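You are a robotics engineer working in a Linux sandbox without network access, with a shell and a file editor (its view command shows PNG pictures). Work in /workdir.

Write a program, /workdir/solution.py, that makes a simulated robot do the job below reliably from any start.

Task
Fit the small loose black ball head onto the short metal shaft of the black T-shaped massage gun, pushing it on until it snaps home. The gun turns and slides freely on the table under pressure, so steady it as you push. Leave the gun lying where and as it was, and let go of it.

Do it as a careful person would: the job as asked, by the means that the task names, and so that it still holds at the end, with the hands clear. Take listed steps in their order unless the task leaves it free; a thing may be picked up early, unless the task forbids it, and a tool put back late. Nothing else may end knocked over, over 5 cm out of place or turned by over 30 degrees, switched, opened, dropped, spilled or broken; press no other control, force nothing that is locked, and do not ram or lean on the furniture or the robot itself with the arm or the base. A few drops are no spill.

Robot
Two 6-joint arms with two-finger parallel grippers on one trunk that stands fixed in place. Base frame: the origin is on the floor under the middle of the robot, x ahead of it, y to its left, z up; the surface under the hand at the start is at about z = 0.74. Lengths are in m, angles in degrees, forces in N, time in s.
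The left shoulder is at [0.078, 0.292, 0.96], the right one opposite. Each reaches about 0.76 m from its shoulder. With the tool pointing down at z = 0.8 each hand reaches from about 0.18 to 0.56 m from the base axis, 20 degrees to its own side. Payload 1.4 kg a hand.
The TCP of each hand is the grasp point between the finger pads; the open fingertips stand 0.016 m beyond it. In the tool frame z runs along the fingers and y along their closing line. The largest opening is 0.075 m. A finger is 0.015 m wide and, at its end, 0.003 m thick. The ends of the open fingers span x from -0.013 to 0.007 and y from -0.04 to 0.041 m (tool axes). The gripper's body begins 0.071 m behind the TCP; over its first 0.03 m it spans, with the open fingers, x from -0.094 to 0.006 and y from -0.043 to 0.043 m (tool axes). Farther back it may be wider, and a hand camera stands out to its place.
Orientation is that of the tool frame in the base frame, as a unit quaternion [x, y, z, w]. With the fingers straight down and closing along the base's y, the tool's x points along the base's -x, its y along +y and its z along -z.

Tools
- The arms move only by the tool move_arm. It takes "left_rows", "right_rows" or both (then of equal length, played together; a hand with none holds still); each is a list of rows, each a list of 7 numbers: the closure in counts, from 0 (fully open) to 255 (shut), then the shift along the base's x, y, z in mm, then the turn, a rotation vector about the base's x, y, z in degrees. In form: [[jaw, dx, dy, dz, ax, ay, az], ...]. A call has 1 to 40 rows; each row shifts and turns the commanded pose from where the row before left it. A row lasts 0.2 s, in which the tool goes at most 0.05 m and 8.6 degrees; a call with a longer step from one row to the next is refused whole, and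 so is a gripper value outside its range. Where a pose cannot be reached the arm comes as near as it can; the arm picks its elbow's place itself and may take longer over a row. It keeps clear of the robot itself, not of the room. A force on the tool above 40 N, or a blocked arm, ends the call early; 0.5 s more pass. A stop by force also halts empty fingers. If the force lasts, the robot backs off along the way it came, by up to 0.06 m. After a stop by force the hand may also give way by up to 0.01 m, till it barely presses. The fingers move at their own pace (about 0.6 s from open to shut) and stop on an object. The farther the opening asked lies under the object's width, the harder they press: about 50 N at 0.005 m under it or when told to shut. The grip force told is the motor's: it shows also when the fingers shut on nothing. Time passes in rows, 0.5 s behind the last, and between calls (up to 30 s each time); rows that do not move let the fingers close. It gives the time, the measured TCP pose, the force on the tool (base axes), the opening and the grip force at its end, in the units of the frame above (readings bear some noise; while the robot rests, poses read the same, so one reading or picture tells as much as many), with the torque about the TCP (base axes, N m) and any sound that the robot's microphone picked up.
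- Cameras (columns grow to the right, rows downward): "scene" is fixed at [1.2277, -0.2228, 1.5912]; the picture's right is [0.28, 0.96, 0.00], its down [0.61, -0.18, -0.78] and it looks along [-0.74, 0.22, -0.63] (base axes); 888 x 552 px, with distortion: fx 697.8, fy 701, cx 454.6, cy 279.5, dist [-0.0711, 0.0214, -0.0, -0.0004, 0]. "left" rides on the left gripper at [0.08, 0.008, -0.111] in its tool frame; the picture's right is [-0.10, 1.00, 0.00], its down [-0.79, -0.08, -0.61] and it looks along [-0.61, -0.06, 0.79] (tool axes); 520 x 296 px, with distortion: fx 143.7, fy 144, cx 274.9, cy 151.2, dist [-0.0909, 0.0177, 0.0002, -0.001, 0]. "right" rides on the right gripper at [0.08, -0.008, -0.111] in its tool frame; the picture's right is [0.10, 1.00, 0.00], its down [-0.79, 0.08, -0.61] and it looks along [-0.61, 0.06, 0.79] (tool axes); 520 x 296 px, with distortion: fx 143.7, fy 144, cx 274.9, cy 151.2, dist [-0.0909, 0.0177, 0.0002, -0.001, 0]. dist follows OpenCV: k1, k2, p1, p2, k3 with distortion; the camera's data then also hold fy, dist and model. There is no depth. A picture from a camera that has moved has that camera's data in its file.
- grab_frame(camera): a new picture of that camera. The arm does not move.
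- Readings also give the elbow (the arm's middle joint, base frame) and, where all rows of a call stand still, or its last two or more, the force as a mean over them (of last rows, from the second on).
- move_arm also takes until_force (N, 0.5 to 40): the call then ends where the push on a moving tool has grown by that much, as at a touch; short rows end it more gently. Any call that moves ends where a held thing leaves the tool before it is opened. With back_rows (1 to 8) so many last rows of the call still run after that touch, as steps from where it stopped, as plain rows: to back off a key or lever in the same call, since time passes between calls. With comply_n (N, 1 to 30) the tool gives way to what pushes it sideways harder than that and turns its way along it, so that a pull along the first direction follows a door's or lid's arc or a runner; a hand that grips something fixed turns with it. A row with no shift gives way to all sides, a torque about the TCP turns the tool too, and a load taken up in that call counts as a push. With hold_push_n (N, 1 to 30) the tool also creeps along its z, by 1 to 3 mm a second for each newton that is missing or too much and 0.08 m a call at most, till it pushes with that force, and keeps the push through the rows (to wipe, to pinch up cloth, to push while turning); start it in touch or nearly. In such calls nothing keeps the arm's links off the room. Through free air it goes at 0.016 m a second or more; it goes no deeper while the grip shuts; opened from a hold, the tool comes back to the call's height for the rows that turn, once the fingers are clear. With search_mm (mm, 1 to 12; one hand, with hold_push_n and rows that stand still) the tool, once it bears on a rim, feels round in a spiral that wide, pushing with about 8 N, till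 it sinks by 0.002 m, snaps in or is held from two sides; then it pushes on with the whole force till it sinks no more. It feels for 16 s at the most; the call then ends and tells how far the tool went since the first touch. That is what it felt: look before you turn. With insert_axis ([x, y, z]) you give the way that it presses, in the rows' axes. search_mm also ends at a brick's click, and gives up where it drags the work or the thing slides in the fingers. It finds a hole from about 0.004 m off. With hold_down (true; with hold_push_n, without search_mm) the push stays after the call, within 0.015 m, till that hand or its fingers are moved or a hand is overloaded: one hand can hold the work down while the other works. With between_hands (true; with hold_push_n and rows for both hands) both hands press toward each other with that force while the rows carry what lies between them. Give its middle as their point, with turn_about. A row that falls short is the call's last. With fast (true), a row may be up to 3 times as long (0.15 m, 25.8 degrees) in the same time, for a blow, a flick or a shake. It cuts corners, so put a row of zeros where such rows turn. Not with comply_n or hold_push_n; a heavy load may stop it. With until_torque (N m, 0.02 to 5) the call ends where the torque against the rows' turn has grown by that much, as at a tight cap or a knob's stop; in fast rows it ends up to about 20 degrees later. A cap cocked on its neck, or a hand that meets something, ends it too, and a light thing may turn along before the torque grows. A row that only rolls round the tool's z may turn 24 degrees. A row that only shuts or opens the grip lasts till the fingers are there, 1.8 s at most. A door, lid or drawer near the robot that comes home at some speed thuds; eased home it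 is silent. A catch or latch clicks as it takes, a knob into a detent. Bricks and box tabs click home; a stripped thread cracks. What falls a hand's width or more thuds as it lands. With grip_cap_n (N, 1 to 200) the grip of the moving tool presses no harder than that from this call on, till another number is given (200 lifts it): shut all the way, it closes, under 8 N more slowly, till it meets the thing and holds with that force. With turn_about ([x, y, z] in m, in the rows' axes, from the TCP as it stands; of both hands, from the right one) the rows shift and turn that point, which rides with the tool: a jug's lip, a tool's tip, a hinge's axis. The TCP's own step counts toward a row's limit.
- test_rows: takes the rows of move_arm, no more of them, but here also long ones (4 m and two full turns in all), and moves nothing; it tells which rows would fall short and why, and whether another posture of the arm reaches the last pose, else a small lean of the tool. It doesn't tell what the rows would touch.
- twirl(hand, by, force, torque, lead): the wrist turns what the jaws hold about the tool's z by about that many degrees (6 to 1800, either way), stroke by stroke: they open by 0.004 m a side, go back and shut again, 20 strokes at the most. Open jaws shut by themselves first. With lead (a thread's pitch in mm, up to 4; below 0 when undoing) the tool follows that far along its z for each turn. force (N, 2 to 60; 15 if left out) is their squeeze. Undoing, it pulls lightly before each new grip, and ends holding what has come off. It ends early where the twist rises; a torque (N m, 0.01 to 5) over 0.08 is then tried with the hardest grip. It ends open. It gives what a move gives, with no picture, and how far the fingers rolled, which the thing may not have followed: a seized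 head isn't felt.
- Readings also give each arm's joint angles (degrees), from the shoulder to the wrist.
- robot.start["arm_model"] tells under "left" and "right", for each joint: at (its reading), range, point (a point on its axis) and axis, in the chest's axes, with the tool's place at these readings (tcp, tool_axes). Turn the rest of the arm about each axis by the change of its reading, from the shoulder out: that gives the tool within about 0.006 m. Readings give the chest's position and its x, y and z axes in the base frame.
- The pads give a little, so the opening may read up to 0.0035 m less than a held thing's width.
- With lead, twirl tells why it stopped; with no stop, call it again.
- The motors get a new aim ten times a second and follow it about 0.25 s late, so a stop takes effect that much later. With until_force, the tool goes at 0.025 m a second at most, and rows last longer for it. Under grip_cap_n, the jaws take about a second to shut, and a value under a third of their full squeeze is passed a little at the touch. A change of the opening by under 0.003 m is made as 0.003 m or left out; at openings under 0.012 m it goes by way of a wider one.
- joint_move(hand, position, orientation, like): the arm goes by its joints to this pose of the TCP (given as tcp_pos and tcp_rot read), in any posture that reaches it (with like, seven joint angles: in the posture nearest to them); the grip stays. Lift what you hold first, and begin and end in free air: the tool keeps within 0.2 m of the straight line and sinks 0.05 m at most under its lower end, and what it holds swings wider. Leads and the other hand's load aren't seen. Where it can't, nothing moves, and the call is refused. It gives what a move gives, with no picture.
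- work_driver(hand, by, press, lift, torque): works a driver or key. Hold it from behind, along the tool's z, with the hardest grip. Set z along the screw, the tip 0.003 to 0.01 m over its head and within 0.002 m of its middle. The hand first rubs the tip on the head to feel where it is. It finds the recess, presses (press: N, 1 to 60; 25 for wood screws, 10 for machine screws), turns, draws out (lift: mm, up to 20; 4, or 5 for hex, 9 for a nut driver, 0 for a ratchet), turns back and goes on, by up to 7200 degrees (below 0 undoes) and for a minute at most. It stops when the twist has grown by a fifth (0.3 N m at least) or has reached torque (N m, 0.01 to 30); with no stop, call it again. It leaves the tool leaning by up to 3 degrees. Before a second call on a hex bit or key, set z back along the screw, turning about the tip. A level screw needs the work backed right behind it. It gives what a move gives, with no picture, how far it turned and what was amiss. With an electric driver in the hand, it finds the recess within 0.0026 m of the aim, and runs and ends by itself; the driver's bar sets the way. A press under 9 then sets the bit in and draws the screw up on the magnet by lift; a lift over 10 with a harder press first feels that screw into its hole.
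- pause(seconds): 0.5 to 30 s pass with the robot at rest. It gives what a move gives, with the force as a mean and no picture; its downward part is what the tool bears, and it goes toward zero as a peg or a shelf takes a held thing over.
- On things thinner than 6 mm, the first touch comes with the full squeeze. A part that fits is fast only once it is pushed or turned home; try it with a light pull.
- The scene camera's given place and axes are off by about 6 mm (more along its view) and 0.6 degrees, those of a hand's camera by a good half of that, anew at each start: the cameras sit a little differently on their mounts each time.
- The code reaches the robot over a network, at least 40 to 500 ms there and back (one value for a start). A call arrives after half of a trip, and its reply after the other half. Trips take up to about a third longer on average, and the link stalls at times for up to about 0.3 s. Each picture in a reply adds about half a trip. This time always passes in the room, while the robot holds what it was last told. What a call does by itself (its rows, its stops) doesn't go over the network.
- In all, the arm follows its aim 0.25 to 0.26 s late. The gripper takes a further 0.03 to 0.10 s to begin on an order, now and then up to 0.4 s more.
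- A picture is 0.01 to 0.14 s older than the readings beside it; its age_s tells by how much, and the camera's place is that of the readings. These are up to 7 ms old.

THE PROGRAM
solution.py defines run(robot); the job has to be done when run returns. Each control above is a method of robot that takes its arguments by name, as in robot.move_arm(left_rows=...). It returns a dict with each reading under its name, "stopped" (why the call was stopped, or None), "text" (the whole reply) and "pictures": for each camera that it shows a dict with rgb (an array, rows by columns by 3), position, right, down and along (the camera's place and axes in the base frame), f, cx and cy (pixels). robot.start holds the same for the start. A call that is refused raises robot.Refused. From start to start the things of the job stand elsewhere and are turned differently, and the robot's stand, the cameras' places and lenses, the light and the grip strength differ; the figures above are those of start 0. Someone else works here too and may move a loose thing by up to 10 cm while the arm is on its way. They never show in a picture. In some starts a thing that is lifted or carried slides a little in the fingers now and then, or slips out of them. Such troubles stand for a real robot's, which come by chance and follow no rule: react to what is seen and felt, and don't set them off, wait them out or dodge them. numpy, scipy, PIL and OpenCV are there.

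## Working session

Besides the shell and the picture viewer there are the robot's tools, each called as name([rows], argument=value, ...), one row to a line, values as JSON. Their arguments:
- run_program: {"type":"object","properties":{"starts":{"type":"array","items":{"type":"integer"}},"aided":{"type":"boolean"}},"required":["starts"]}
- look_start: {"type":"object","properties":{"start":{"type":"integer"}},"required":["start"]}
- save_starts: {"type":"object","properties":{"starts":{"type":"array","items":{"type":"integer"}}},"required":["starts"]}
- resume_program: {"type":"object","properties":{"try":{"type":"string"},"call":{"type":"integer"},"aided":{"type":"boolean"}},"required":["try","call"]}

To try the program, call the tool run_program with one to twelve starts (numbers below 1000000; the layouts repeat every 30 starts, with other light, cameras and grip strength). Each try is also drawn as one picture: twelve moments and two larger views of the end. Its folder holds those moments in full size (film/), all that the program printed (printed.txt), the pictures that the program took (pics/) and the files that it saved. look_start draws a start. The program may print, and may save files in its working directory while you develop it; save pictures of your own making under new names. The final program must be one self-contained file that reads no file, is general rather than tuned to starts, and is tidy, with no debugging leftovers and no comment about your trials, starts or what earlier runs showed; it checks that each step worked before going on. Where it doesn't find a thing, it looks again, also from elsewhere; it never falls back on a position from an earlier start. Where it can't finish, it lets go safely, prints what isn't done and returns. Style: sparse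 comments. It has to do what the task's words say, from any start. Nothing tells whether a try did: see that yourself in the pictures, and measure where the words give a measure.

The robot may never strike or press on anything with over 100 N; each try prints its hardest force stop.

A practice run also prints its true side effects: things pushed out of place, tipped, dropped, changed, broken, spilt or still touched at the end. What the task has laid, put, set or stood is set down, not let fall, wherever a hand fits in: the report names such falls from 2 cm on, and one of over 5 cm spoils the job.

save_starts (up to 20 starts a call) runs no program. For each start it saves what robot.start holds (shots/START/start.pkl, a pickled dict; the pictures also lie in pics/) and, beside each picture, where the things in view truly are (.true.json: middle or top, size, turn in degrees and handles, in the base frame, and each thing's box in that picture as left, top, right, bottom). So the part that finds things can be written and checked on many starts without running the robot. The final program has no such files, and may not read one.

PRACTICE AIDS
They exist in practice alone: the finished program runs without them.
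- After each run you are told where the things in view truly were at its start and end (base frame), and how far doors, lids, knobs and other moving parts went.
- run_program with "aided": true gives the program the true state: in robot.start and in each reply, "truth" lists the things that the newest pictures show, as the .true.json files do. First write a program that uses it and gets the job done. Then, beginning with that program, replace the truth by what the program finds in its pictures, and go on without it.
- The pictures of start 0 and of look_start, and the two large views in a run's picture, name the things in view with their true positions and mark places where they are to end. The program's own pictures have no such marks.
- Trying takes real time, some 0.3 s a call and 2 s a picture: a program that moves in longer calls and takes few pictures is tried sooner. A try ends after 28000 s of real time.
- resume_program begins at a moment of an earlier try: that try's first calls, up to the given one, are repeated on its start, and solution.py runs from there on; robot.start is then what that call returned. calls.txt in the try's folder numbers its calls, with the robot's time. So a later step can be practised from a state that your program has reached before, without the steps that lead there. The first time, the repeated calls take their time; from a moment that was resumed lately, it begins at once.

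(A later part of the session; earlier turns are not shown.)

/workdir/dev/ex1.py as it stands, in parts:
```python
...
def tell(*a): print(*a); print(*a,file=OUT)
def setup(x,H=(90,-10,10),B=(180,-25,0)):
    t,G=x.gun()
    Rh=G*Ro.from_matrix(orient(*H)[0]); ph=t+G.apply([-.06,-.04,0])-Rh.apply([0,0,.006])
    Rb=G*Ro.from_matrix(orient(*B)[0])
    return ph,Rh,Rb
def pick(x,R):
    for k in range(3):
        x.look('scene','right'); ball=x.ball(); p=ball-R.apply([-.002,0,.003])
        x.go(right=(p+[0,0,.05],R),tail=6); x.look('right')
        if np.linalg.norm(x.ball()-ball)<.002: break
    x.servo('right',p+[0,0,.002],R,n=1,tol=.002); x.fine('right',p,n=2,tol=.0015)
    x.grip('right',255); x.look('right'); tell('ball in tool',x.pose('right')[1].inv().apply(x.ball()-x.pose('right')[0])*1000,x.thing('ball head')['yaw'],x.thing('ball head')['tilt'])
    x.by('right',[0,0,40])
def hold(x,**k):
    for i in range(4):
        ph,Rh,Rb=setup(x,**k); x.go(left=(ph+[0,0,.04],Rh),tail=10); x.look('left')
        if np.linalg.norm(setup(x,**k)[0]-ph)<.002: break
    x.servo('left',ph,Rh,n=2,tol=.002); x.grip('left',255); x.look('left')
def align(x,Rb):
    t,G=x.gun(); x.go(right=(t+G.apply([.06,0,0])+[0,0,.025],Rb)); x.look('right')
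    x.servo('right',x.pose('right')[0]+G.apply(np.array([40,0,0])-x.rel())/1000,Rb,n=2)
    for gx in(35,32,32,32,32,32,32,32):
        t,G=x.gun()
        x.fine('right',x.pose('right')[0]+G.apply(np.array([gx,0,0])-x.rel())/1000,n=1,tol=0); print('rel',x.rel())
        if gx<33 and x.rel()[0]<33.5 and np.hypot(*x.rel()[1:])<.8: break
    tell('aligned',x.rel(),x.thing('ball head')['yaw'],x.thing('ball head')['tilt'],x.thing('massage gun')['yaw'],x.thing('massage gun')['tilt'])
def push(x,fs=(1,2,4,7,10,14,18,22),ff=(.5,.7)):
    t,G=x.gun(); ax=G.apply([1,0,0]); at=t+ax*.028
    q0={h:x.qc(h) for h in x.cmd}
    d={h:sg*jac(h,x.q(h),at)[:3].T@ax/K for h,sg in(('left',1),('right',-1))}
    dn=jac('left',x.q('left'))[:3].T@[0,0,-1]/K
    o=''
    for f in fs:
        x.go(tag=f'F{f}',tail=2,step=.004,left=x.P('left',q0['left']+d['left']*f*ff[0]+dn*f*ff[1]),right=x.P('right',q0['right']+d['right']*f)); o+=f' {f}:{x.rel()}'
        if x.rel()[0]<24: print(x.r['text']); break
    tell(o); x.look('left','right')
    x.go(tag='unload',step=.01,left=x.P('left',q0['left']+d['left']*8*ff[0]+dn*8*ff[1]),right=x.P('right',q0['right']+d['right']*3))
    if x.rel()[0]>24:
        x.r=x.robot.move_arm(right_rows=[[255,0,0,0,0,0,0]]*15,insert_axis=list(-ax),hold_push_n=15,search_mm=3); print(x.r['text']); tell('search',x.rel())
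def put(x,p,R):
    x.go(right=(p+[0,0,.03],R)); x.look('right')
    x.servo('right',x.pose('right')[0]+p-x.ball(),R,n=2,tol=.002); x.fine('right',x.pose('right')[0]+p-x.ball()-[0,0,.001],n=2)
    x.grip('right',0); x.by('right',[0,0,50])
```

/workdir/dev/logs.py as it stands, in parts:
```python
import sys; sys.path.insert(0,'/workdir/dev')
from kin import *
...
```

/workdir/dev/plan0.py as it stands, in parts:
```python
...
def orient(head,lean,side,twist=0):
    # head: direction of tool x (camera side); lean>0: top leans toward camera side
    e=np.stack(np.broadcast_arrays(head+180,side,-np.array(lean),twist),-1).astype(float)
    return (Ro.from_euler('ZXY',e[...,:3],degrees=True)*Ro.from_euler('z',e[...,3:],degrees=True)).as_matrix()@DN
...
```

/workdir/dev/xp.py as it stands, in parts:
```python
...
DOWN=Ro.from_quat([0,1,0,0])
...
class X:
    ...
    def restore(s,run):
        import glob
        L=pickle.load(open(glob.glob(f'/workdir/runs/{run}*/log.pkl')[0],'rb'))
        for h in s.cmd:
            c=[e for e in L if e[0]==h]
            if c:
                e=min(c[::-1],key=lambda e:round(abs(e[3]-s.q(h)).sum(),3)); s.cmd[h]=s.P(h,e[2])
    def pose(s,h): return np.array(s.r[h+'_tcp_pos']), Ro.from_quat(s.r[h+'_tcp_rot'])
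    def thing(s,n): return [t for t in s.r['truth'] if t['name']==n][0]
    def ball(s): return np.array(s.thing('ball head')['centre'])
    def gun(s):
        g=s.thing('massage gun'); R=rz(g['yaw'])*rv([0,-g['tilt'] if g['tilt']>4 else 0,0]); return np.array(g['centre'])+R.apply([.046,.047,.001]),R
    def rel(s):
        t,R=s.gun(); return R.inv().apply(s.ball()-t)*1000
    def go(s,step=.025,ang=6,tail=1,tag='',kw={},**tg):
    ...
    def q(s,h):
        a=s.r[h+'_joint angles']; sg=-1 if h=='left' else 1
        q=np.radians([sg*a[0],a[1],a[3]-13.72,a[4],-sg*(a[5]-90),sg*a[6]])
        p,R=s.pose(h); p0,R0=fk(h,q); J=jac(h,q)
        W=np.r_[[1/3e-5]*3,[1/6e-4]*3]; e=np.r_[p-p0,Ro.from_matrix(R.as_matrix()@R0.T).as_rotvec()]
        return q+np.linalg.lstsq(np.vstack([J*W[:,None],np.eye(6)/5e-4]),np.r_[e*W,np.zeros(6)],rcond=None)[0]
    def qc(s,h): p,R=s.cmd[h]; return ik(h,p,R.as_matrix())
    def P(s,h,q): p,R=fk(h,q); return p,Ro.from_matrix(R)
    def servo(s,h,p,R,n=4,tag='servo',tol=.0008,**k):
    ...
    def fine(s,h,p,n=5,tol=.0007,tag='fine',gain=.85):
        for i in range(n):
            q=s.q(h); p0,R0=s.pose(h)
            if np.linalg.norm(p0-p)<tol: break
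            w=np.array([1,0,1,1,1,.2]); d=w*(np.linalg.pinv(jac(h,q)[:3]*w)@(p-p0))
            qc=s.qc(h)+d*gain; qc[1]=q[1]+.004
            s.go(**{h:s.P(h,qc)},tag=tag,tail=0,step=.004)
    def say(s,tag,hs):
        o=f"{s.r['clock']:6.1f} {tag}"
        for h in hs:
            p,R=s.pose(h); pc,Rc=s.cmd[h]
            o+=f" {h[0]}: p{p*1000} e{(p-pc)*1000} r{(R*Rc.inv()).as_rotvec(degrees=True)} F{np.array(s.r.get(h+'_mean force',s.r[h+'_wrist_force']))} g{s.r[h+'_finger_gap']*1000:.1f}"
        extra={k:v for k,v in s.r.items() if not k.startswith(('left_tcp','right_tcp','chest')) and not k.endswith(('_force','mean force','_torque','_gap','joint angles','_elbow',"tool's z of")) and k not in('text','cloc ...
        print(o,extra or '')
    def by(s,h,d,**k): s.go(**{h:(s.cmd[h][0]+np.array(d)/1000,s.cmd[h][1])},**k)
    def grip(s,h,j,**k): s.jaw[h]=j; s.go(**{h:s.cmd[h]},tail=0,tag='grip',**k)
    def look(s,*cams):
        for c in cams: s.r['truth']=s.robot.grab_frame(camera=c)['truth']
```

View /workdir/runs/019_start31/film.png

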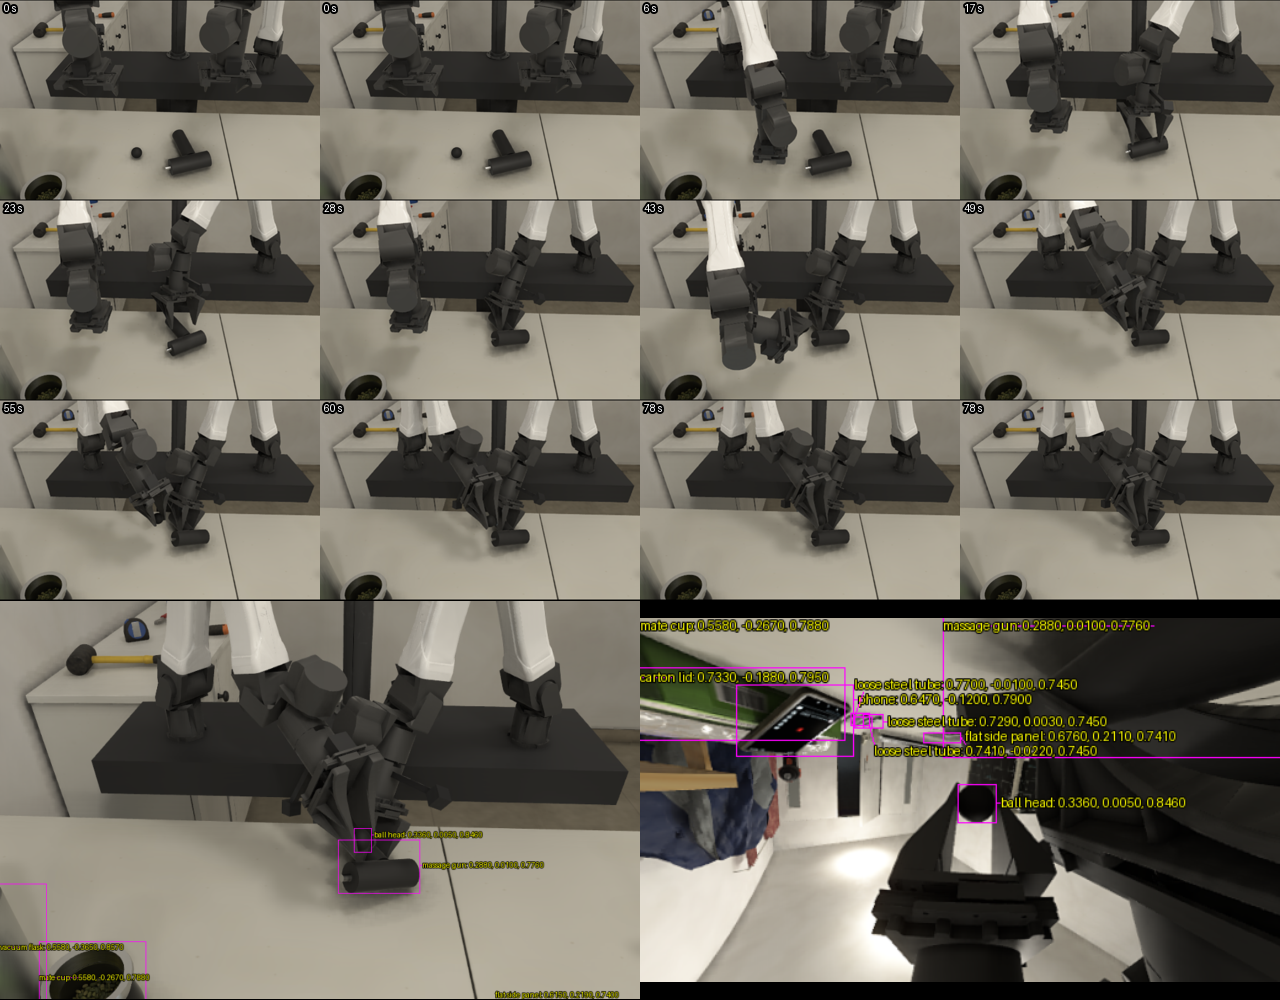

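```bash
cd /workdir; cat > solution.py <<'EOF'
import sys,os; sys.path.insert(0,'/workdir/dev')
from ex1 import *
def O(head,lean): return Ro.from_matrix(orient(head,lean,0)[0])
def run(robot):
    mode=int(os.getcwd().split('start')[-1])//30
    x=X(robot); home=x.ball()+[.02,-.03,0]; B=(180,-25,0)
    if mode==0: pick(x,O(180,40)); put(x,home,O(180,-25))
    if mode==1: pick(x,O(180,-25)); put(x,home,O(180,45)); B=(180,-5,0)
    if mode==3: pick(x,O(120,0)); put(x,home,O(300,0))
    x.go(right=(home+[0,-.05,.07],DOWN)); x.look('right'); tell('put',x.thing('ball head'))
    hold(x); ph,Rh,Rb=setup(x,B=B); gy=x.thing('massage gun')['yaw']
    pick(x,[O(180,0),O(180,-25),O(90,-25),O(180,-25)][mode])
    align(x,Rb); push(x)
EOF
```

```text
(no output)
```

run_program(starts=[1], aided=true)

```text
start 1: the program ran to its end; ended at 73 s after 53 calls; force stops 0; side effects: gun head is still touched; massage gun is still touched; picture: runs/020_start1/film.png
truly, at the start (base frame, m): massage gun middle [0.363, 0.012, 0.76], turned -71.0 degrees; ball head middle [0.37, -0.11, 0.755], turned -90.0 degrees; mate cup middle [0.558, -0.267, 0.788], turned -90.0 degrees; flask cup middle [0.558, -0.365, 0.972], turned -70.0 degrees; vacuum flask middle [0.558, -0.365, 0.857], turned -70.0 degrees; flat side panel middle [0.615, 0.219, 0.74], its own corners [[0.509, 0.277, 0.74], [0.507, 0.165, 0.74], [0.722, 0.161, 0.74], [0.724, 0.273, 0.74]], 100% lying open; phone middle [0.647, -0.12, 0.79], turned -130.0 degrees; flat side panel middle [0.676, 0.211, 0.741], its own corners [[0.572, 0.273, 0.741], [0.565, 0.162, 0.741], [0.78, 0.148, 0.74], [0.787, 0.26, 0.74]], 100% lying open; inner tier steel tube middle [0.567, 0.502, 0.951], turned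 -164.0 degrees; panel sleeve middle [0.566, 0.506, 0.951], turned -164.0 degrees; inner tier side panel middle [0.566, 0.506, 0.85], its own corners [[0.55, 0.56, 0.758], [0.582, 0.452, 0.758], [0.582, 0.452, 0.942], [0.55, 0.56, 0.942]], 5% lying open; pen middle [0.55, -0.46, 0.745], turned -30.0 degrees; carton lid middle [0.733, -0.188, 0.795], turned to -0.0 degrees (shut 0.0, open 170.0); panel sleeve middle [0.566, 0.506, 0.748], turned -164.0 degrees; green carton middle [0.733, -0.188, 0.767], turned -130.0 degrees; black case middle [0.695, -0.366, 0.767], turned -130.0 degrees
truly, at the end (base frame, m): massage gun middle [0.364, 0.028, 0.76], turned -66.0 degrees; ball head middle [0.43, -0.026, 0.759], turned -173.0 degrees; phone middle [0.647, -0.12, 0.79], turned -130.0 degrees; mate cup middle [0.558, -0.267, 0.788], turned -90.0 degrees; loose steel tube middle [0.729, 0.003, 0.745], turned -90.0 degrees; flat side panel middle [0.615, 0.219, 0.74], its own corners [[0.509, 0.277, 0.74], [0.507, 0.165, 0.74], [0.722, 0.161, 0.74], [0.724, 0.273, 0.74]], 100% lying open; loose steel tube middle [0.741, -0.022, 0.745], turned -92.0 degrees; loose steel tube middle [0.77, -0.01, 0.745], turned -92.0 degrees; flat side panel middle [0.676, 0.211, 0.741], its own corners [[0.572, 0.273, 0.741], [0.565, 0.162, 0.741], [0.78, 0.148, 0.74], [0.787, 0.26, 0.74]], 100% lying open; green carton middle [0.733, -0.188, 0.767], turned -130.0 degrees; loose steel tube middle [0.775, -0.042, 0.745], turned -92.0 degrees; carton lid middle [0.733, -0.188, 0.795], turned to -0.0 degrees (shut 0.0, open 170.0); flask cup middle [0.558, -0.365, 0.972], turned -70.0 degrees; black case middle [0.695, -0.366, 0.767], turned -130.0 degrees
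truly, parts that move: carton lid turns from 0 (shut) to 170 (open) degrees: -0 at the start, -0 to -0 on the way, -0 at the end
ball in tool [-2.   4.6  3.3] -90.0 16
put {'name': 'ball head', 'centre': [0.392, -0.134, 0.754], 'size': [0.03, 0.03, 0.03], 'yaw': -106.0, 'tilt': 56, 'foot_top_z': [0.731, 0.778]}
ball in tool [-3.3  2.4  2.4] -107.0 53
aligned [31.4  0.4  0. ] -167.0 81 -72.0 1
 1:[28.3  0.4  1. ] 2:[28.  -0.6  0. ] 4:[26.7 -1.2  0. ] 7:[26.7 -1.2  0. ] 10:[26.7 -1.2  0. ] 14:[26.7 -1.2  0. ] 18:[27.8 -1.6  0. ] 22:[27.8 -1.6  0. ]
search [30.2 -8.7 -2. ]
```

```bash
cd /workdir; cat runs/020_start1/calls.txt | tail -22 | tr '\n' ';'; echo; grep -n -A14 "^aligned" runs/020_start1/log.txt | cut -c1-260; grep -B4 "^aligned" runs/020_start1/log.txt | cut -c1-200
```

```text
32 35.7 s grab_frame;33 36.9 s move_arm;34 40.2 s move_arm;35 40.3 s grab_frame;36 41.4 s move_arm;37 42.4 s move_arm;38 43.6 s move_arm;39 44.5 s move_arm;40 45.3 s move_arm;41 46.0 s move_arm;42 47.4 s move_arm;43 48.7 s move_arm;44 50.3 s move_arm;45 52.0 s move_arm;46 53.8 s move_arm;47 55.8 s move_arm;48 57.7 s move_arm;49 59.7 s move_arm;50 59.7 s grab_frame;51 59.8 s grab_frame;52 62.4 s move_arm;53 73.3 s move_arm;
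36:aligned [31.4  0.4  0. ] -167.0 81 -72.0 1
37-  47.4 F1 l: p[362.5  28.1 763.3] e[4.8 1.6 5.4] r[ 0.2 -0.9  0.7] F[-0.9  3.2  3. ] g36.6 r: p[429.3 -40.5 763.6] e[ 2.6 -0.1  1.1] r[-0.2 -0.6 -0.3] F[-0.2 -0.4  0.5] g27.4 
38-  48.7 F2 l: p[362.4  27.7 763.3] e[5.3 3.5 6.2] r[ 0.6 -0.9  0.9] F[-0.3  2.1  3.9] g36.6 r: p[428.  -39.5 763.1] e[ 3.  -2.8 -1. ] r[-0.8 -0.6 -0.5] F[-2.8 -1.4  1.6] g27.4 
39-  50.3 F4 l: p[362.1  27.2 763.1] e[6.4 7.7 7.5] r[ 1.2 -1.2  1.6] F[0.9 1.2 5. ] g36.6 r: p[428.1 -38.5 763.2] e[ 6.8 -9.  -4.2] r[-2.1 -1.1 -1. ] F[ 2.5 -2.7  0.5] g27.4 
40-  52.0 F7 l: p[361.9  26.9 762.9] e[ 8.2 14.4  9.3] r[ 2.4 -1.6  2.8] F[-2.2  4.3  6.9] g36.6 r: p[427.5 -37.9 763.6] e[ 11.8 -19.   -8.9] r[-4.1 -1.7 -1.9] F[ 1.2 -5.4 -0.3] g27.4 
41-  53.8 F10 l: p[361.7  26.6 762.8] e[10.1 21.1 11.2] r[ 3.7 -2.1  3.9] F[-1.5  4.2  9. ] g36.6 r: p[426.8 -36.9 763.7] e[ 17.  -28.2 -14. ] r[-6.1 -2.4 -3. ] F[ 6.9 -7.2  0.1] g27.4 
42-  55.8 F14 l: p[361.3  26.1 762.6] e[12.8 29.9 13.3] r[ 5.2 -2.6  5.8] F[-1.9  7.7 11.7] g36.6 r: p[426.6 -35.9 764. ] e[ 24.9 -40.4 -21.1] r[-8.9 -3.2 -4.1] F[  2.  -11.2   0.1] g27.4 
43-  57.7 F18 l: p[360.9  26.2 762.4] e[15.6 39.2 15.2] r[ 7.  -3.3  7.7] F[-0.9  6.9 14.9] g36.6 r: p[426.2 -34.2 764.3] e[ 32.9 -51.3 -28.4] r[-11.5  -4.2  -5.2] F[  1.4 -14.8   0. ] g27.4 
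44-  59.7 F22 l: p[360.4  26.4 762.3] e[18.4 48.6 16.9] r[ 8.6 -3.7  9.6] F[-4.7 12.3 17.8] g36.6 r: p[425.6 -32.2 764.5] e[ 40.9 -61.3 -36.1] r[-13.9  -5.4  -6.5] F[  3.6 -18.2  -0.4] g27.4 
45- 1:[28.3  0.4  1. ] 2:[28.  -0.6  0. ] 4:[26.7 -1.2  0. ] 7:[26.7 -1.2  0. ] 10:[26.7 -1.2  0. ] 14:[26.7 -1.2  0. ] 18:[27.8 -1.6  0. ] 22:[27.8 -1.6  0. ]
46-  62.4 unload l: p[361.4  28.2 762.9] e[ 8.4 18.  10. ] r[ 2.9 -1.8  3.9] F[-1.7  3.5  7.5] g36.6 r: p[428.2 -37.1 763. ] e[ 5.  -4.  -2.7] r[-0.8 -0.9 -0.7] F[-0.2 -2.6  0.2] g27.4 
47-clock: 73.3
48-left_tcp_pos: [0.3626, 0.0414, 0.7639]
49-left_tcp_rot: [0.971, 0.211, 0.102, 0.055]
50-left_wrist_force: [-0.9, 0.5, 0.8]
  45.3 fine r: p[430.9 -42.8 763.3] e[2.3 0.7 1.6] r[-0.1 -0.5 -0.2] F[-1.7 -0.3  0.8] g27.4 
rel [31.4  0.4  1. ]
  46.0 fine r: p[431.  -42.9 763.2] e[2.5 1.2 2.3] r[ 0.1 -0.6 -0.2] F[ 1.1 -0.4  0.2] g27.4 
rel [31.4  0.4  0. ]
aligned [31.4  0.4  0. ] -167.0 81 -72.0 1
```

```bash
cd /workdir; cat > solution.py <<'EOF'
import sys,os; sys.path.insert(0,'/workdir/dev')
from ex1 import *
def run(robot):
    x=X(robot); x.restore('020'); x.look('scene')
    t,G=x.gun(); ax=G.apply([1,0,0]); at=t+ax*.028
    q0={h:x.qc(h) for h in x.cmd}
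    d={h:sg*jac(h,x.q(h),at)[:3].T@ax/K for h,sg in(('left',1),('right',-1))}
    dn=jac('left',x.q('left'))[:3].T@[0,0,-1]/K
    for f in (1,3,8,14,20,26,32,36,40,44,48):
        x.go(tag=f'F{f}',tail=2,step=.008,left=x.P('left',q0['left']+d['left']*f*.42+dn*f*.65),right=x.P('right',q0['right']+d['right']*f))
        tell(f,x.rel(),x.r['right_mean force'],x.r['left_mean force'],x.r['stopped'],[v for k,v in x.r.items() if 'reach' in k or 'sound' in k])
        if x.r['stopped']: break
EOF
```

```text
(no output)
```

resume_program(try="020_start1", call=41, aided=true)

```text
start 1: the program ran to its end; ended at 62 s after 11 calls; force stops 0; side effects: gun head is still touched; massage gun is still touched; picture: runs/021_start1/film.png
truly, at the start (base frame, m): massage gun middle [0.363, 0.012, 0.76], turned -71.0 degrees; ball head middle [0.37, -0.11, 0.755], turned -90.0 degrees; mate cup middle [0.558, -0.267, 0.788], turned -90.0 degrees; flask cup middle [0.558, -0.365, 0.972], turned -70.0 degrees; vacuum flask middle [0.558, -0.365, 0.857], turned -70.0 degrees; flat side panel middle [0.615, 0.219, 0.74], its own corners [[0.509, 0.277, 0.74], [0.507, 0.165, 0.74], [0.722, 0.161, 0.74], [0.724, 0.273, 0.74]], 100% lying open; phone middle [0.647, -0.12, 0.79], turned -130.0 degrees; flat side panel middle [0.676, 0.211, 0.741], its own corners [[0.572, 0.273, 0.741], [0.565, 0.162, 0.741], [0.78, 0.148, 0.74], [0.787, 0.26, 0.74]], 100% lying open; inner tier steel tube middle [0.567, 0.502, 0.951], turned -164.0 degrees; panel sleeve middle [0.566, 0.506, 0.951], turned -164.0 degrees; inner tier side panel middle [0.566, 0.506, 0.85], its own corners [[0.55, 0.56, 0.758], [0.582, 0.452, 0.758], [0.582, 0.452, 0.942], [0.55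, 0.56, 0.942]], 5% lying open; pen middle [0.55, -0.46, 0.745], turned -30.0 degrees; carton lid middle [0.733, -0.188, 0.795], turned to -0.0 degrees (shut 0.0, open 170.0); panel sleeve middle [0.566, 0.506, 0.748], turned -164.0 degrees; green carton middle [0.733, -0.188, 0.767], turned -130.0 degrees; black case middle [0.695, -0.366, 0.767], turned -130.0 degrees
truly, at the end (base frame, m): massage gun middle [0.354, 0.038, 0.761], turned -65.0 degrees; ball head middle [0.42, -0.014, 0.759], turned -164.0 degrees; phone middle [0.647, -0.12, 0.79], turned -130.0 degrees; mate cup middle [0.558, -0.267, 0.788], turned -90.0 degrees; flat side panel middle [0.615, 0.219, 0.74], its own corners [[0.509, 0.277, 0.74], [0.507, 0.165, 0.74], [0.722, 0.161, 0.74], [0.724, 0.273, 0.74]], 100% lying open; loose steel tube middle [0.729, 0.003, 0.745], turned -90.0 degrees; loose steel tube middle [0.741, -0.022, 0.745], turned -92.0 degrees; flat side panel middle [0.676, 0.211, 0.741], its own corners [[0.572, 0.273, 0.741], [0.565, 0.162, 0.741], [0.78, 0.148, 0.74], [0.787, 0.26, 0.74]], 100% lying open; loose steel tube middle [0.77, -0.01, 0.745], turned -92.0 degrees; loose steel tube middle [0.775, -0.042, 0.745], turned -92.0 degrees; green carton middle [0.733, -0.188, 0.767], turned -130.0 degrees; carton lid middle [0.733, -0.188, 0.795], turned to -0.0 degrees (shut 0.0, open 170.0); vacuum flask middle [0.558, -0.365, 0.857], turned -70.0 degrees; flask cup middle [0.558, -0.365, 0.972], turned -70.0 degrees; black case middle [0.695, -0.366, 0.767], turned -130.0 degrees
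truly, parts that move: carton lid turns from 0 (shut) to 170 (open) degrees: -0 at the start, -0 to -0 on the way, -0 at the end
1 [28.6 -1.8  0. ] [2.2, 0.18, -0.36] [-0.37, 2.48, 3.44] None []
3 [27.3 -2.5  0. ] [1.94, -1.59, 0.17] [-2.47, 4.73, 4.53] None []
8 [26.4 -2.2  0. ] [3.24, -6.62, 0.59] [-0.08, 2.28, 7.65] None []
14 [27.3 -2.5  0. ] [2.92, -11.33, 0.15] [-0.43, 3.54, 10.83] None []
20 [26.5 -2.2  0. ] [4.87, -15.78, 0.25] [-1.14, 6.35, 14.89] None []
26 [27.7 -2.5  0. ] [6.44, -19.43, -0.5] [-3.56, 10.27, 20.1] None []
32 [26.9 -2.2  0. ] [7.35, -22.55, -1.7] [-5.22, 13.91, 23.4] None []
36 [26.4 -4.   0. ] [9.58, -24.31, -2.11] [-7.51, 17.97, 26.68] None []
40 [26.8 -3.1  0. ] [10.78, -25.99, -3.0] [-6.01, 17.55, 29.88] None []
44 [ 30.8 -10.   -3. ] [12.67, -27.86, -3.85] [-6.71, 17.78, 33.07] stopped in row 4 (right hand): the arm was blocked; the commanded pose is now the measured one []
```

```bash
cd /workdir; ls runs/013_start1/pics runs/020_start1/pics | tr '\n' ' '; python3 - <<'EOF'
import cv2,numpy as np,glob
fs=sorted(glob.glob('runs/013_start1/pics/*left.png'))[-2:]+sorted(glob.glob('runs/013_start1/pics/*right.png'))[-2:]
print(fs)
ims=[cv2.imread(f) for f in fs]
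ims=[np.clip((cv2.resize(i,None,fx=1.5,fy=1.5,interpolation=cv2.INTER_CUBIC)/255.)**.55*300,0,255).astype(np.uint8) for i in ims]
cv2.imwrite('dev/v.png',np.vstack([np.hstack(ims[:2]),np.hstack(ims[2:])]))
EOF
```

```text
runs/013_start1/pics: 036_scene.json 036_scene.png 037_scene.json 037_scene.png 049_left.json 049_left.png 050_right.json 050_right.png 064_left.json 064_left.png 065_right.json 065_right.png  runs/020_start1/pics: 000_left.json 000_left.png 000_right.json 000_right.png 000_scene.json 000_scene.png 001_scene.json 001_scene.png 002_right.json 002_right.png 004_right.json 004_right.png 009_right.json 009_right.png 013_right.json 013_right.png 021_right.json 021_right.png 024_left.json 024_left.png 027_left.json 027_left.png 028_scene.json 028_scene.png 029_right.json 029_right.png 031_right.json 031_right.png 037_right.json 037_right.png 041_right.json 041_right.png 059_left.json 059_left.png 060_right.json 060_right.png ['runs/013_start1/pics/049_left.png', 'runs/013_start1/pics/064_left.png', 'runs/013_start1/pics/050_right.png', 'runs/013_start1/pics/065_right.png']
```

View /workdir/dev/v.png

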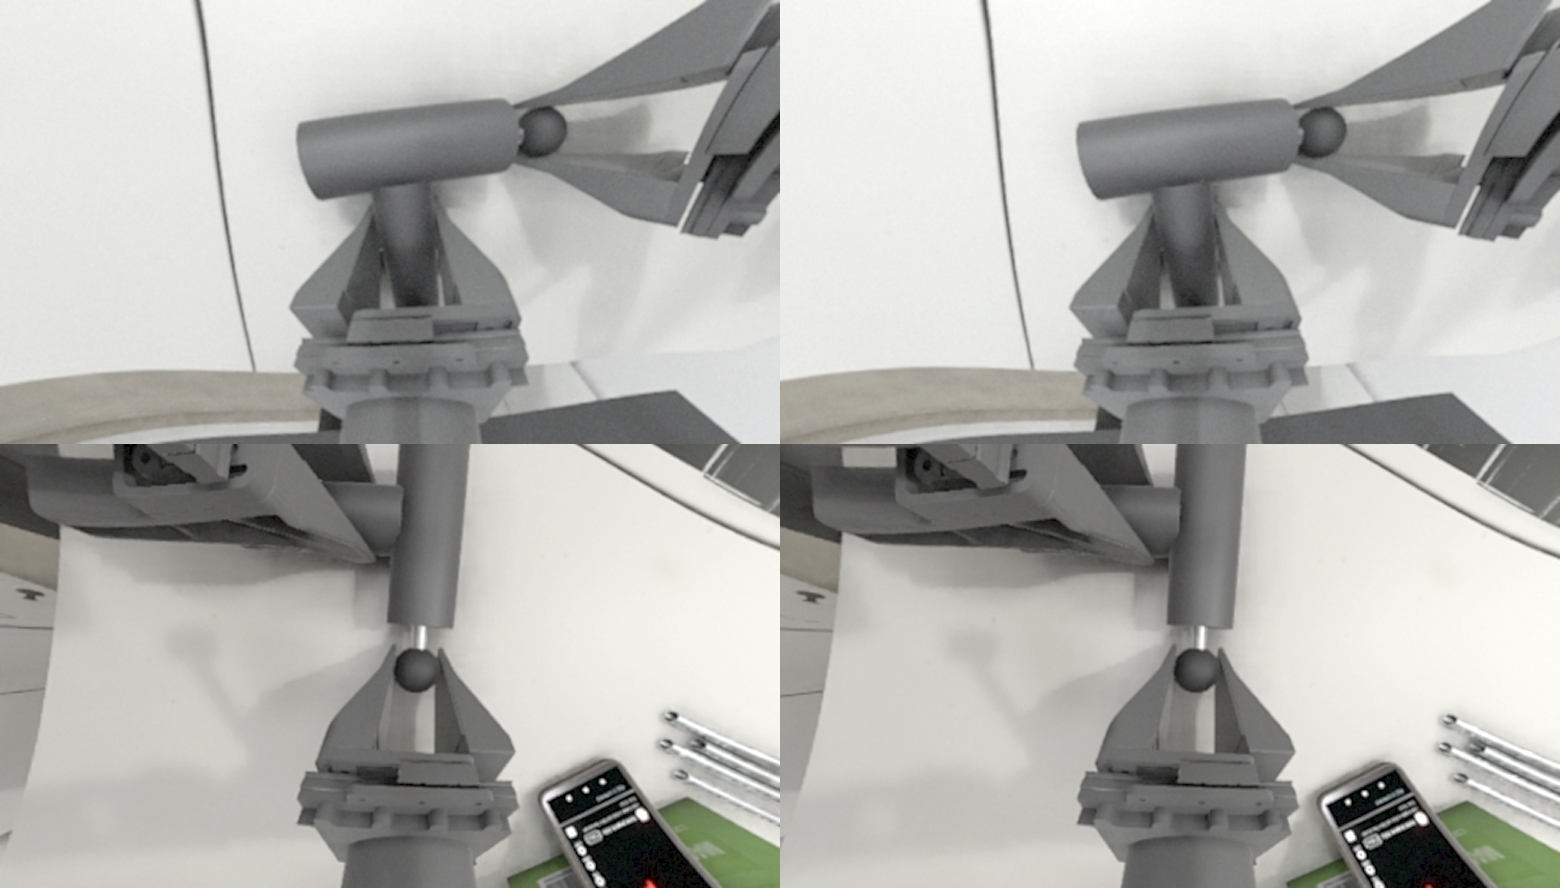

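run_program(starts=[61], aided=true)

```text
start 61: the program crashed; ended at 11 s after 7 calls; force stops 0; side effects: none; picture: runs/022_start61/film.png
truly, at the start (base frame, m): massage gun middle [0.363, 0.012, 0.76], turned -71.0 degrees; ball head middle [0.37, -0.11, 0.755], turned -90.0 degrees; mate cup middle [0.558, -0.267, 0.788], turned -90.0 degrees; flask cup middle [0.558, -0.365, 0.972], turned -70.0 degrees; vacuum flask middle [0.558, -0.365, 0.857], turned -70.0 degrees; phone middle [0.647, -0.12, 0.79], turned -130.0 degrees; flat side panel middle [0.615, 0.219, 0.74], its own corners [[0.509, 0.277, 0.74], [0.507, 0.165, 0.74], [0.722, 0.161, 0.74], [0.724, 0.273, 0.74]], 100% lying open; flat side panel middle [0.676, 0.211, 0.741], its own corners [[0.572, 0.273, 0.741], [0.565, 0.162, 0.741], [0.78, 0.148, 0.74], [0.787, 0.26, 0.74]], 100% lying open
truly, at the end (base frame, m): massage gun middle [0.363, 0.012, 0.76], turned -71.0 degrees; ball head middle [0.37, -0.11, 0.755], turned -90.0 degrees; flat side panel middle [0.615, 0.219, 0.74], its own corners [[0.509, 0.277, 0.74], [0.507, 0.165, 0.74], [0.722, 0.161, 0.74], [0.724, 0.273, 0.74]], 100% lying open; phone middle [0.647, -0.12, 0.79], turned -130.0 degrees; mate cup middle [0.558, -0.267, 0.788], turned -90.0 degrees
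1 [ 71.6 -80.1  -6. ] [-0.46, -0.13, -0.31] [0.48, 0.06, 0.46] None []
3 [ 71.6 -80.1  -6. ] [-0.45, -1.11, -0.77] [0.57, 0.58, -0.08] None []
8 [ 71.6 -80.1  -6. ] [-1.85, -1.56, -1.18] [-1.1, 1.32, -1.27] None []
14 [ 71.6 -80.1  -6. ] [-1.41, -0.98, -1.64] [-3.86, 2.92, -2.47] None []
20 [ 71.6 -80.1  -6. ] [1.56, -8.74, -1.11] [-2.42, 9.47, 0.21] None []
Traceback (most recent call last):
  File "solution.py", line 11, in run
    tell(f,x.rel(),x.r['right_mean force'],x.r['left_mean force'],x.r['stopped'],[v for k,v in x.r.items() if 'reach' in k or 'sound' in k])
                   ~~~^^^^^^^^^^^^^^^^^^^^
KeyError: 'right_mean force'
```

```bash
cd /workdir; cp runs/020_start1/solution.py solution.py; python3 - <<'EOF'
s=open('dev/ex1.py').read()
s=s.replace("x.go(tag='unload'","x.go(tag='unload'").replace("""    if x.rel()[0]>24:
        x.r=x.robot.move_arm(right_rows=[[255,0,0,0,0,0,0]]*15,insert_axis=list(-ax),hold_push_n=15,search_mm=3); print(x.r['text']); tell('search',x.rel())
""","""    x.go(tag='unload',step=.01,left=x.P('left',q0['left']),right=x.P('right',q0['right']+d['right']*1)); x.grip('right',100); x.by('right',[0,0,0],tail=3); tell('let go',x.rel())
""").replace("def push(x,fs=(1,2,4,7,10,14,18,22)","def push(x,fs=(1,2,4,7,10,14,18,22,26,30)")
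open('dev/ex1.py','w').write(s)
EOF
```

```text
(no output)
```

run_program(starts=[61], aided=true)

```text
start 61: the program crashed; ended at 29 s after 25 calls; force stops 0; side effects: gun head is still touched; massage gun is still touched; picture: runs/023_start61/film.png
truly, at the start (base frame, m): massage gun middle [0.363, 0.012, 0.76], turned -71.0 degrees; ball head middle [0.37, -0.11, 0.755], turned -90.0 degrees; mate cup middle [0.558, -0.267, 0.788], turned -90.0 degrees; flask cup middle [0.558, -0.365, 0.972], turned -70.0 degrees; vacuum flask middle [0.558, -0.365, 0.857], turned -70.0 degrees; phone middle [0.647, -0.12, 0.79], turned -130.0 degrees; flat side panel middle [0.615, 0.219, 0.74], its own corners [[0.509, 0.277, 0.74], [0.507, 0.165, 0.74], [0.722, 0.161, 0.74], [0.724, 0.273, 0.74]], 100% lying open; flat side panel middle [0.676, 0.211, 0.741], its own corners [[0.572, 0.273, 0.741], [0.565, 0.162, 0.741], [0.78, 0.148, 0.74], [0.787, 0.26, 0.74]], 100% lying open
truly, at the end (base frame, m): massage gun middle [0.461, -0.002, 0.76], turned -73.0 degrees; ball head middle [0.409, -0.103, 0.794], turned -86.0 degrees; mate cup middle [0.558, -0.267, 0.788], turned -90.0 degrees; phone middle [0.647, -0.12, 0.79], turned -130.0 degrees; flat side panel middle [0.615, 0.219, 0.74], its own corners [[0.509, 0.277, 0.74], [0.507, 0.165, 0.74], [0.722, 0.161, 0.74], [0.724, 0.273, 0.74]], 100% lying open; loose steel tube middle [0.729, 0.003, 0.745], turned -90.0 degrees; loose steel tube middle [0.741, -0.022, 0.745], turned -92.0 degrees; vacuum flask middle [0.558, -0.365, 0.857], turned -70.0 degrees; flat side panel middle [0.676, 0.211, 0.741], its own corners [[0.572, 0.273, 0.741], [0.565, 0.162, 0.741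], [0.78, 0.148, 0.74], [0.787, 0.26, 0.74]], 100% lying open; loose steel tube middle [0.77, -0.01, 0.745], turned -92.0 degrees; carton lid middle [0.733, -0.188, 0.795], turned to -0.0 degrees (shut 0.0, open 170.0); loose steel tube middle [0.775, -0.042, 0.745], turned -92.0 degrees; green carton middle [0.733, -0.188, 0.767], turned -130.0 degrees; flask cup middle [0.558, -0.365, 0.972], turned -70.0 degrees; pen middle [0.55, -0.46, 0.745], turned -30.0 degrees; black case middle [0.695, -0.366, 0.767], turned -130.0 degrees
truly, parts that move: carton lid turns from 0 (shut) to 170 (open) degrees: -0 at the start, -0 to -0 on the way, -0 at the end
put {'name': 'ball head', 'centre': [0.37, -0.11, 0.755], 'size': [0.03, 0.03, 0.03], 'yaw': -90.0, 'tilt': 0, 'foot_top_z': [0.74, 0.77]}
ball in tool [-3.2  0.8  2.7] -90.0 1
Traceback (most recent call last):
  File "solution.py", line 13, in run
    align(x,Rb); push(x)
    ~~~~~^^^^^^
  File "/workdir/dev/ex1.py", line 29, in align
    x.fine('right',x.pose('right')[0]+G.apply(np.array([gx,0,0])-x.rel())/1000,n=1,tol=0); print('rel',x.rel())
    ~~~~~~^^^^^^^^^^^^^^^^^^^^^^^^^^^^^^^^^^^^^^^^^^^^^^^^^^^^^^^^^^^^^^^^^^^^^^^^^^^^^^^
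  File "/workdir/dev/xp.py", line 65, in fine
    s.go(**{h:s.P(h,qc)},tag=tag,tail=0,step=.004)
    ~~~~^^^^^^^^^^^^^^^^^^^^^^^^^^^^^^^^^^^^^^^^^^
  File "/workdir/dev/xp.py", line 37, in go
    s.r=s.robot.move_arm(**a,**kw); s.say(tag,tg)
        ~~~~~~~~~~~~~~~~^^^^^^^^^^
Refused: the rows must be a list of 1 to 40 entries
```

```bash
cd /workdir; cut -c1-330 runs/023_start61/log.txt | tail -12; cat runs/023_start61/calls.txt | tr '\n' ';'
```

```text
  13.6 servo l: p[442.1  11.9 773.7] e[-27.4  -1.9  16.8] r[ 0.2 -0.5  1.5] F[-3.5  1.3  1.1] g75.0 
  15.3 grip l: p[443.7  10.1 774. ] e[-25.8  -3.7  17.1] r[-0.2 -0.5  1.3] F[-2.5  1.1  1.5] g36.5 
  20.5  r: p[ 369.2 -111.7  806.1] e[-0.8 -2.2 -2.5] r[-0.5  0.3  0.1] F[ 3.7 -0.  -1.9] g75.0 
  21.9 servo r: p[ 368.2 -111.4  757.7] e[ 1.9 -3.   2.4] r[-0.5 -0.7 -0.2] F[ 1.6  0.9 -0.3] g75.0 
  22.9 fine r: p[ 368.1 -109.5  758.3] e[-1.6 -3.3 -1. ] r[-0.4  0.1 -0.2] F[ 2.1 -1.  -0.3] g75.0 
  23.6 fine r: p[ 369.1 -108.2  758.7] e[-2.3 -2.  -0.8] r[-0.3  0.1 -0.2] F[ 0.5 -1.1 -0.1] g75.0 
  24.8 grip r: p[ 369.2 -108.3  758.8] e[-2.2 -2.1 -0.7] r[-0.2  0.1 -0.1] F[ 0.1 -0.2  0.2] g25.5 
ball in tool [-3.2  0.8  2.7] -90.0 1
  26.0  r: p[ 367.8 -108.4  794.8] e[-3.6 -2.2 -4.7] r[-0.3  0.5 -0. ] F[-1.3 -0.7 -1.2] g25.5 
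  27.0  r: p[ 408.8 -103.2  798. ] e[-128.1  -13.6   12. ] r[  0.   -0.2 -13.1] F[-8.   0.3  1. ] g25.3 {'right hand out of reach, approached as far as the arm can': 'row 2 (row 2: the arm would meet the other arm; short by 0.007 m and 1.0 degrees)'}
  27.8 servo r: p[ 408.4 -102.8  796.9] e[-117.   -33.1   41.6] r[ -0.4  -1.4 -14.5] F[-2.7  0.1  1.1] g25.3 {'right hand out of reach, approached as far as the arm can': 'row 1 (row 1: the arm would meet the other arm; short by 0.018 m and 1.0 degrees)'}
  28.8 servo r: p[ 408.7 -102.2  796.9] e[-116.5  -33.5   40.7] r[ -0.6  -1.3 -14.3] F[-3.7 -0.2  0.9] g25.3 
1 2.2 s move_arm;2 2.2 s grab_frame;3 10.2 s move_arm;4 10.2 s grab_frame;5 11.6 s move_arm;6 11.7 s grab_frame;7 12.7 s move_arm;8 13.6 s move_arm;9 15.3 s move_arm;10 15.3 s grab_frame;11 15.4 s grab_frame;12 15.5 s grab_frame;13 20.5 s move_arm;14 20.5 s grab_frame;15 21.9 s move_arm;16 22.9 s move_arm;17 23.6 s move_arm;18 24.8 s move_arm;19 24.8 s grab_frame;20 26.0 s move_arm;21 27.0 s move_arm;22 27.0 s grab_frame;23 27.8 s move_arm;24 28.8 s move_arm;
```

```bash
cd /workdir; cut -c1-330 runs/023_start61/log.txt | head -6; python3 - <<'EOF'
s=open('dev/xp.py').read()
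s=s.replace("""s.say(tag,tg)
""","""s.say(tag,tg)
        for h in tg:
            if any(k.startswith(h+' hand out of reach') for k in s.r) or 'blocked' in str(s.r['stopped']): s.cmd[h]=s.pose(h)
""")
open('dev/xp.py','w').write(s)
s=open('dev/ex1.py').read()
s=s.replace("""def hold(x,**k):
""","""def hold(x,**k):
    p0,R0,_=setup(x,**k)
""").replace("""x.grip('left',255); x.look('left')
""","""x.grip('left',255); x.look('left')
    if np.linalg.norm(p0-ph)>.01:
        x.go(left=(p0+[0,0,.01],R0)); x.servo('left',p0,R0,n=2); x.look('left')
""")
open('dev/ex1.py','w').write(s)
EOF
```

```text
   2.2  r: p[ 386.1 -190.6  827.1] e[-3.9 -0.6  2.1] r[ 0.2  0.5 -0.2] F[-4.1 -0.5 -0.4] g75.0 
put {'name': 'ball head', 'centre': [0.37, -0.11, 0.755], 'size': [0.03, 0.03, 0.03], 'yaw': -90.0, 'tilt': 0, 'foot_top_z': [0.74, 0.77]}
  10.2  l: p[364.3  25.1 811.6] e[ 0.6 -3.   4.8] r[-0.4 -0.3 -0. ] F[-0.1 -1.2  1.4] g75.0 
  11.6  l: p[437.9  12.5 810.1] e[-24.1   1.4   3.3] r[-0.1 -0.4  0.7] F[-6.4  3.8  2.3] g75.0 {'left hand out of reach, approached as far as the arm can': 'row 4 (row 4: joint 6 at its end (1 is at the shoulder); short by 0.022 m and 1.0 degrees)'}
  12.7 servo l: p[443.9  12.5 774.4] e[-28.4  -0.8  16.3] r[ 0.3 -0.3  1.5] F[-2.7  1.2  1.3] g75.0 {'left hand out of reach, approached as far as the arm can': 'row 2 (row 2: joint 6 at its end (1 is at the shoulder); short by 0.013 m and 1.0 degrees)'}
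  13.6 servo l: p[442.1  11.9 773.7] e[-27.4  -1.9  16.8] r[ 0.2 -0.5  1.5] F[-3.5  1.3  1.1] g75.0 
```

run_program(starts=[61], aided=true)

```text
start 61: the program ran to its end; ended at 65 s after 49 calls; force stops 0; side effects: massage gun is still touched; picture: runs/024_start61/film.png
truly, at the start (base frame, m): massage gun middle [0.363, 0.012, 0.76], turned -71.0 degrees; ball head middle [0.37, -0.11, 0.755], turned -90.0 degrees; mate cup middle [0.558, -0.267, 0.788], turned -90.0 degrees; flask cup middle [0.558, -0.365, 0.972], turned -70.0 degrees; vacuum flask middle [0.558, -0.365, 0.857], turned -70.0 degrees; phone middle [0.647, -0.12, 0.79], turned -130.0 degrees; flat side panel middle [0.615, 0.219, 0.74], its own corners [[0.509, 0.277, 0.74], [0.507, 0.165, 0.74], [0.722, 0.161, 0.74], [0.724, 0.273, 0.74]], 100% lying open; flat side panel middle [0.676, 0.211, 0.741], its own corners [[0.572, 0.273, 0.741], [0.565, 0.162, 0.741], [0.78, 0.148, 0.74], [0.787, 0.26, 0.74]], 100% lying open
truly, at the end (base frame, m): massage gun middle [0.362, 0.012, 0.76], turned -70.0 degrees; ball head middle [0.424, -0.043, 0.755], turned -69.0 degrees; phone middle [0.647, -0.12, 0.79], turned -130.0 degrees; mate cup middle [0.558, -0.267, 0.788], turned -90.0 degrees; loose steel tube middle [0.729, 0.003, 0.745], turned -90.0 degrees; flat side panel middle [0.615, 0.219, 0.74], its own corners [[0.509, 0.277, 0.74], [0.507, 0.165, 0.74], [0.722, 0.161, 0.74], [0.724, 0.273, 0.74]], 100% lying open; loose steel tube middle [0.741, -0.022, 0.745], turned -92.0 degrees; green carton middle [0.733, -0.188, 0.767], turned -130.0 degrees; carton lid middle [0.733, -0.188, 0.795], turned to -0.0 degrees (shut 0.0, open 170.0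); loose steel tube middle [0.77, -0.01, 0.745], turned -92.0 degrees; loose steel tube middle [0.775, -0.042, 0.745], turned -92.0 degrees; flat side panel middle [0.676, 0.211, 0.741], its own corners [[0.572, 0.273, 0.741], [0.565, 0.162, 0.741], [0.78, 0.148, 0.74], [0.787, 0.26, 0.74]], 100% lying open; flask cup middle [0.558, -0.365, 0.972], turned -70.0 degrees; black case middle [0.695, -0.366, 0.767], turned -130.0 degrees
truly, parts that move: carton lid turns from 0 (shut) to 170 (open) degrees: -0 at the start, -0 to -0 on the way, -0 at the end
put {'name': 'ball head', 'centre': [0.37, -0.11, 0.755], 'size': [0.03, 0.03, 0.03], 'yaw': -90.0, 'tilt': 0, 'foot_top_z': [0.74, 0.77]}
ball in tool [-3.   1.4  3. ] -90.0 2
aligned [30.7  0.6  0. ] -70.0 2 -71.0 0
 1:[28.8 -1.9  1. ] 2:[28.3 -3.8  1. ] 4:[28.3 -3.8  1. ] 7:[28.3 -3.8  2. ] 10:[28.3 -3.8  2. ] 14:[28.3 -3.8  2. ] 18:[28.3 -3.8  2. ] 22:[27.3 -3.4  2. ] 26:[26.4 -3.1  2. ] 30:[27.3 -3.4  2. ]
let go [26.9 -7.6 -6. ]
```

```bash
cd /workdir; python3 - <<'EOF'
s=open('dev/ex1.py').read()
a=s.index("    for gx in(35,32"); b=s.index("    tell('aligned'")
s=s[:a]+"""    for i in range(30):
        t,G=x.gun(); r=x.rel(); off=np.hypot(*r[1:])
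        if off<.9 and r[0]<28.7: break
        gx=min(max(r[0]-3,30),35) if off>.9 else max(r[0]-2,27.5)
        x.fine('right',x.pose('right')[0]+G.apply(np.array([gx,0,0])-r)/1000,n=1,tol=0); print('rel',x.rel())
"""+s[b:]
s=s.replace("fs=(1,2,4,7,10,14,18,22,26,30)","fs=(3,7,12,17,22,26)")
open('dev/ex1.py','w').write(s)
EOF
```

```text
(no output)
```

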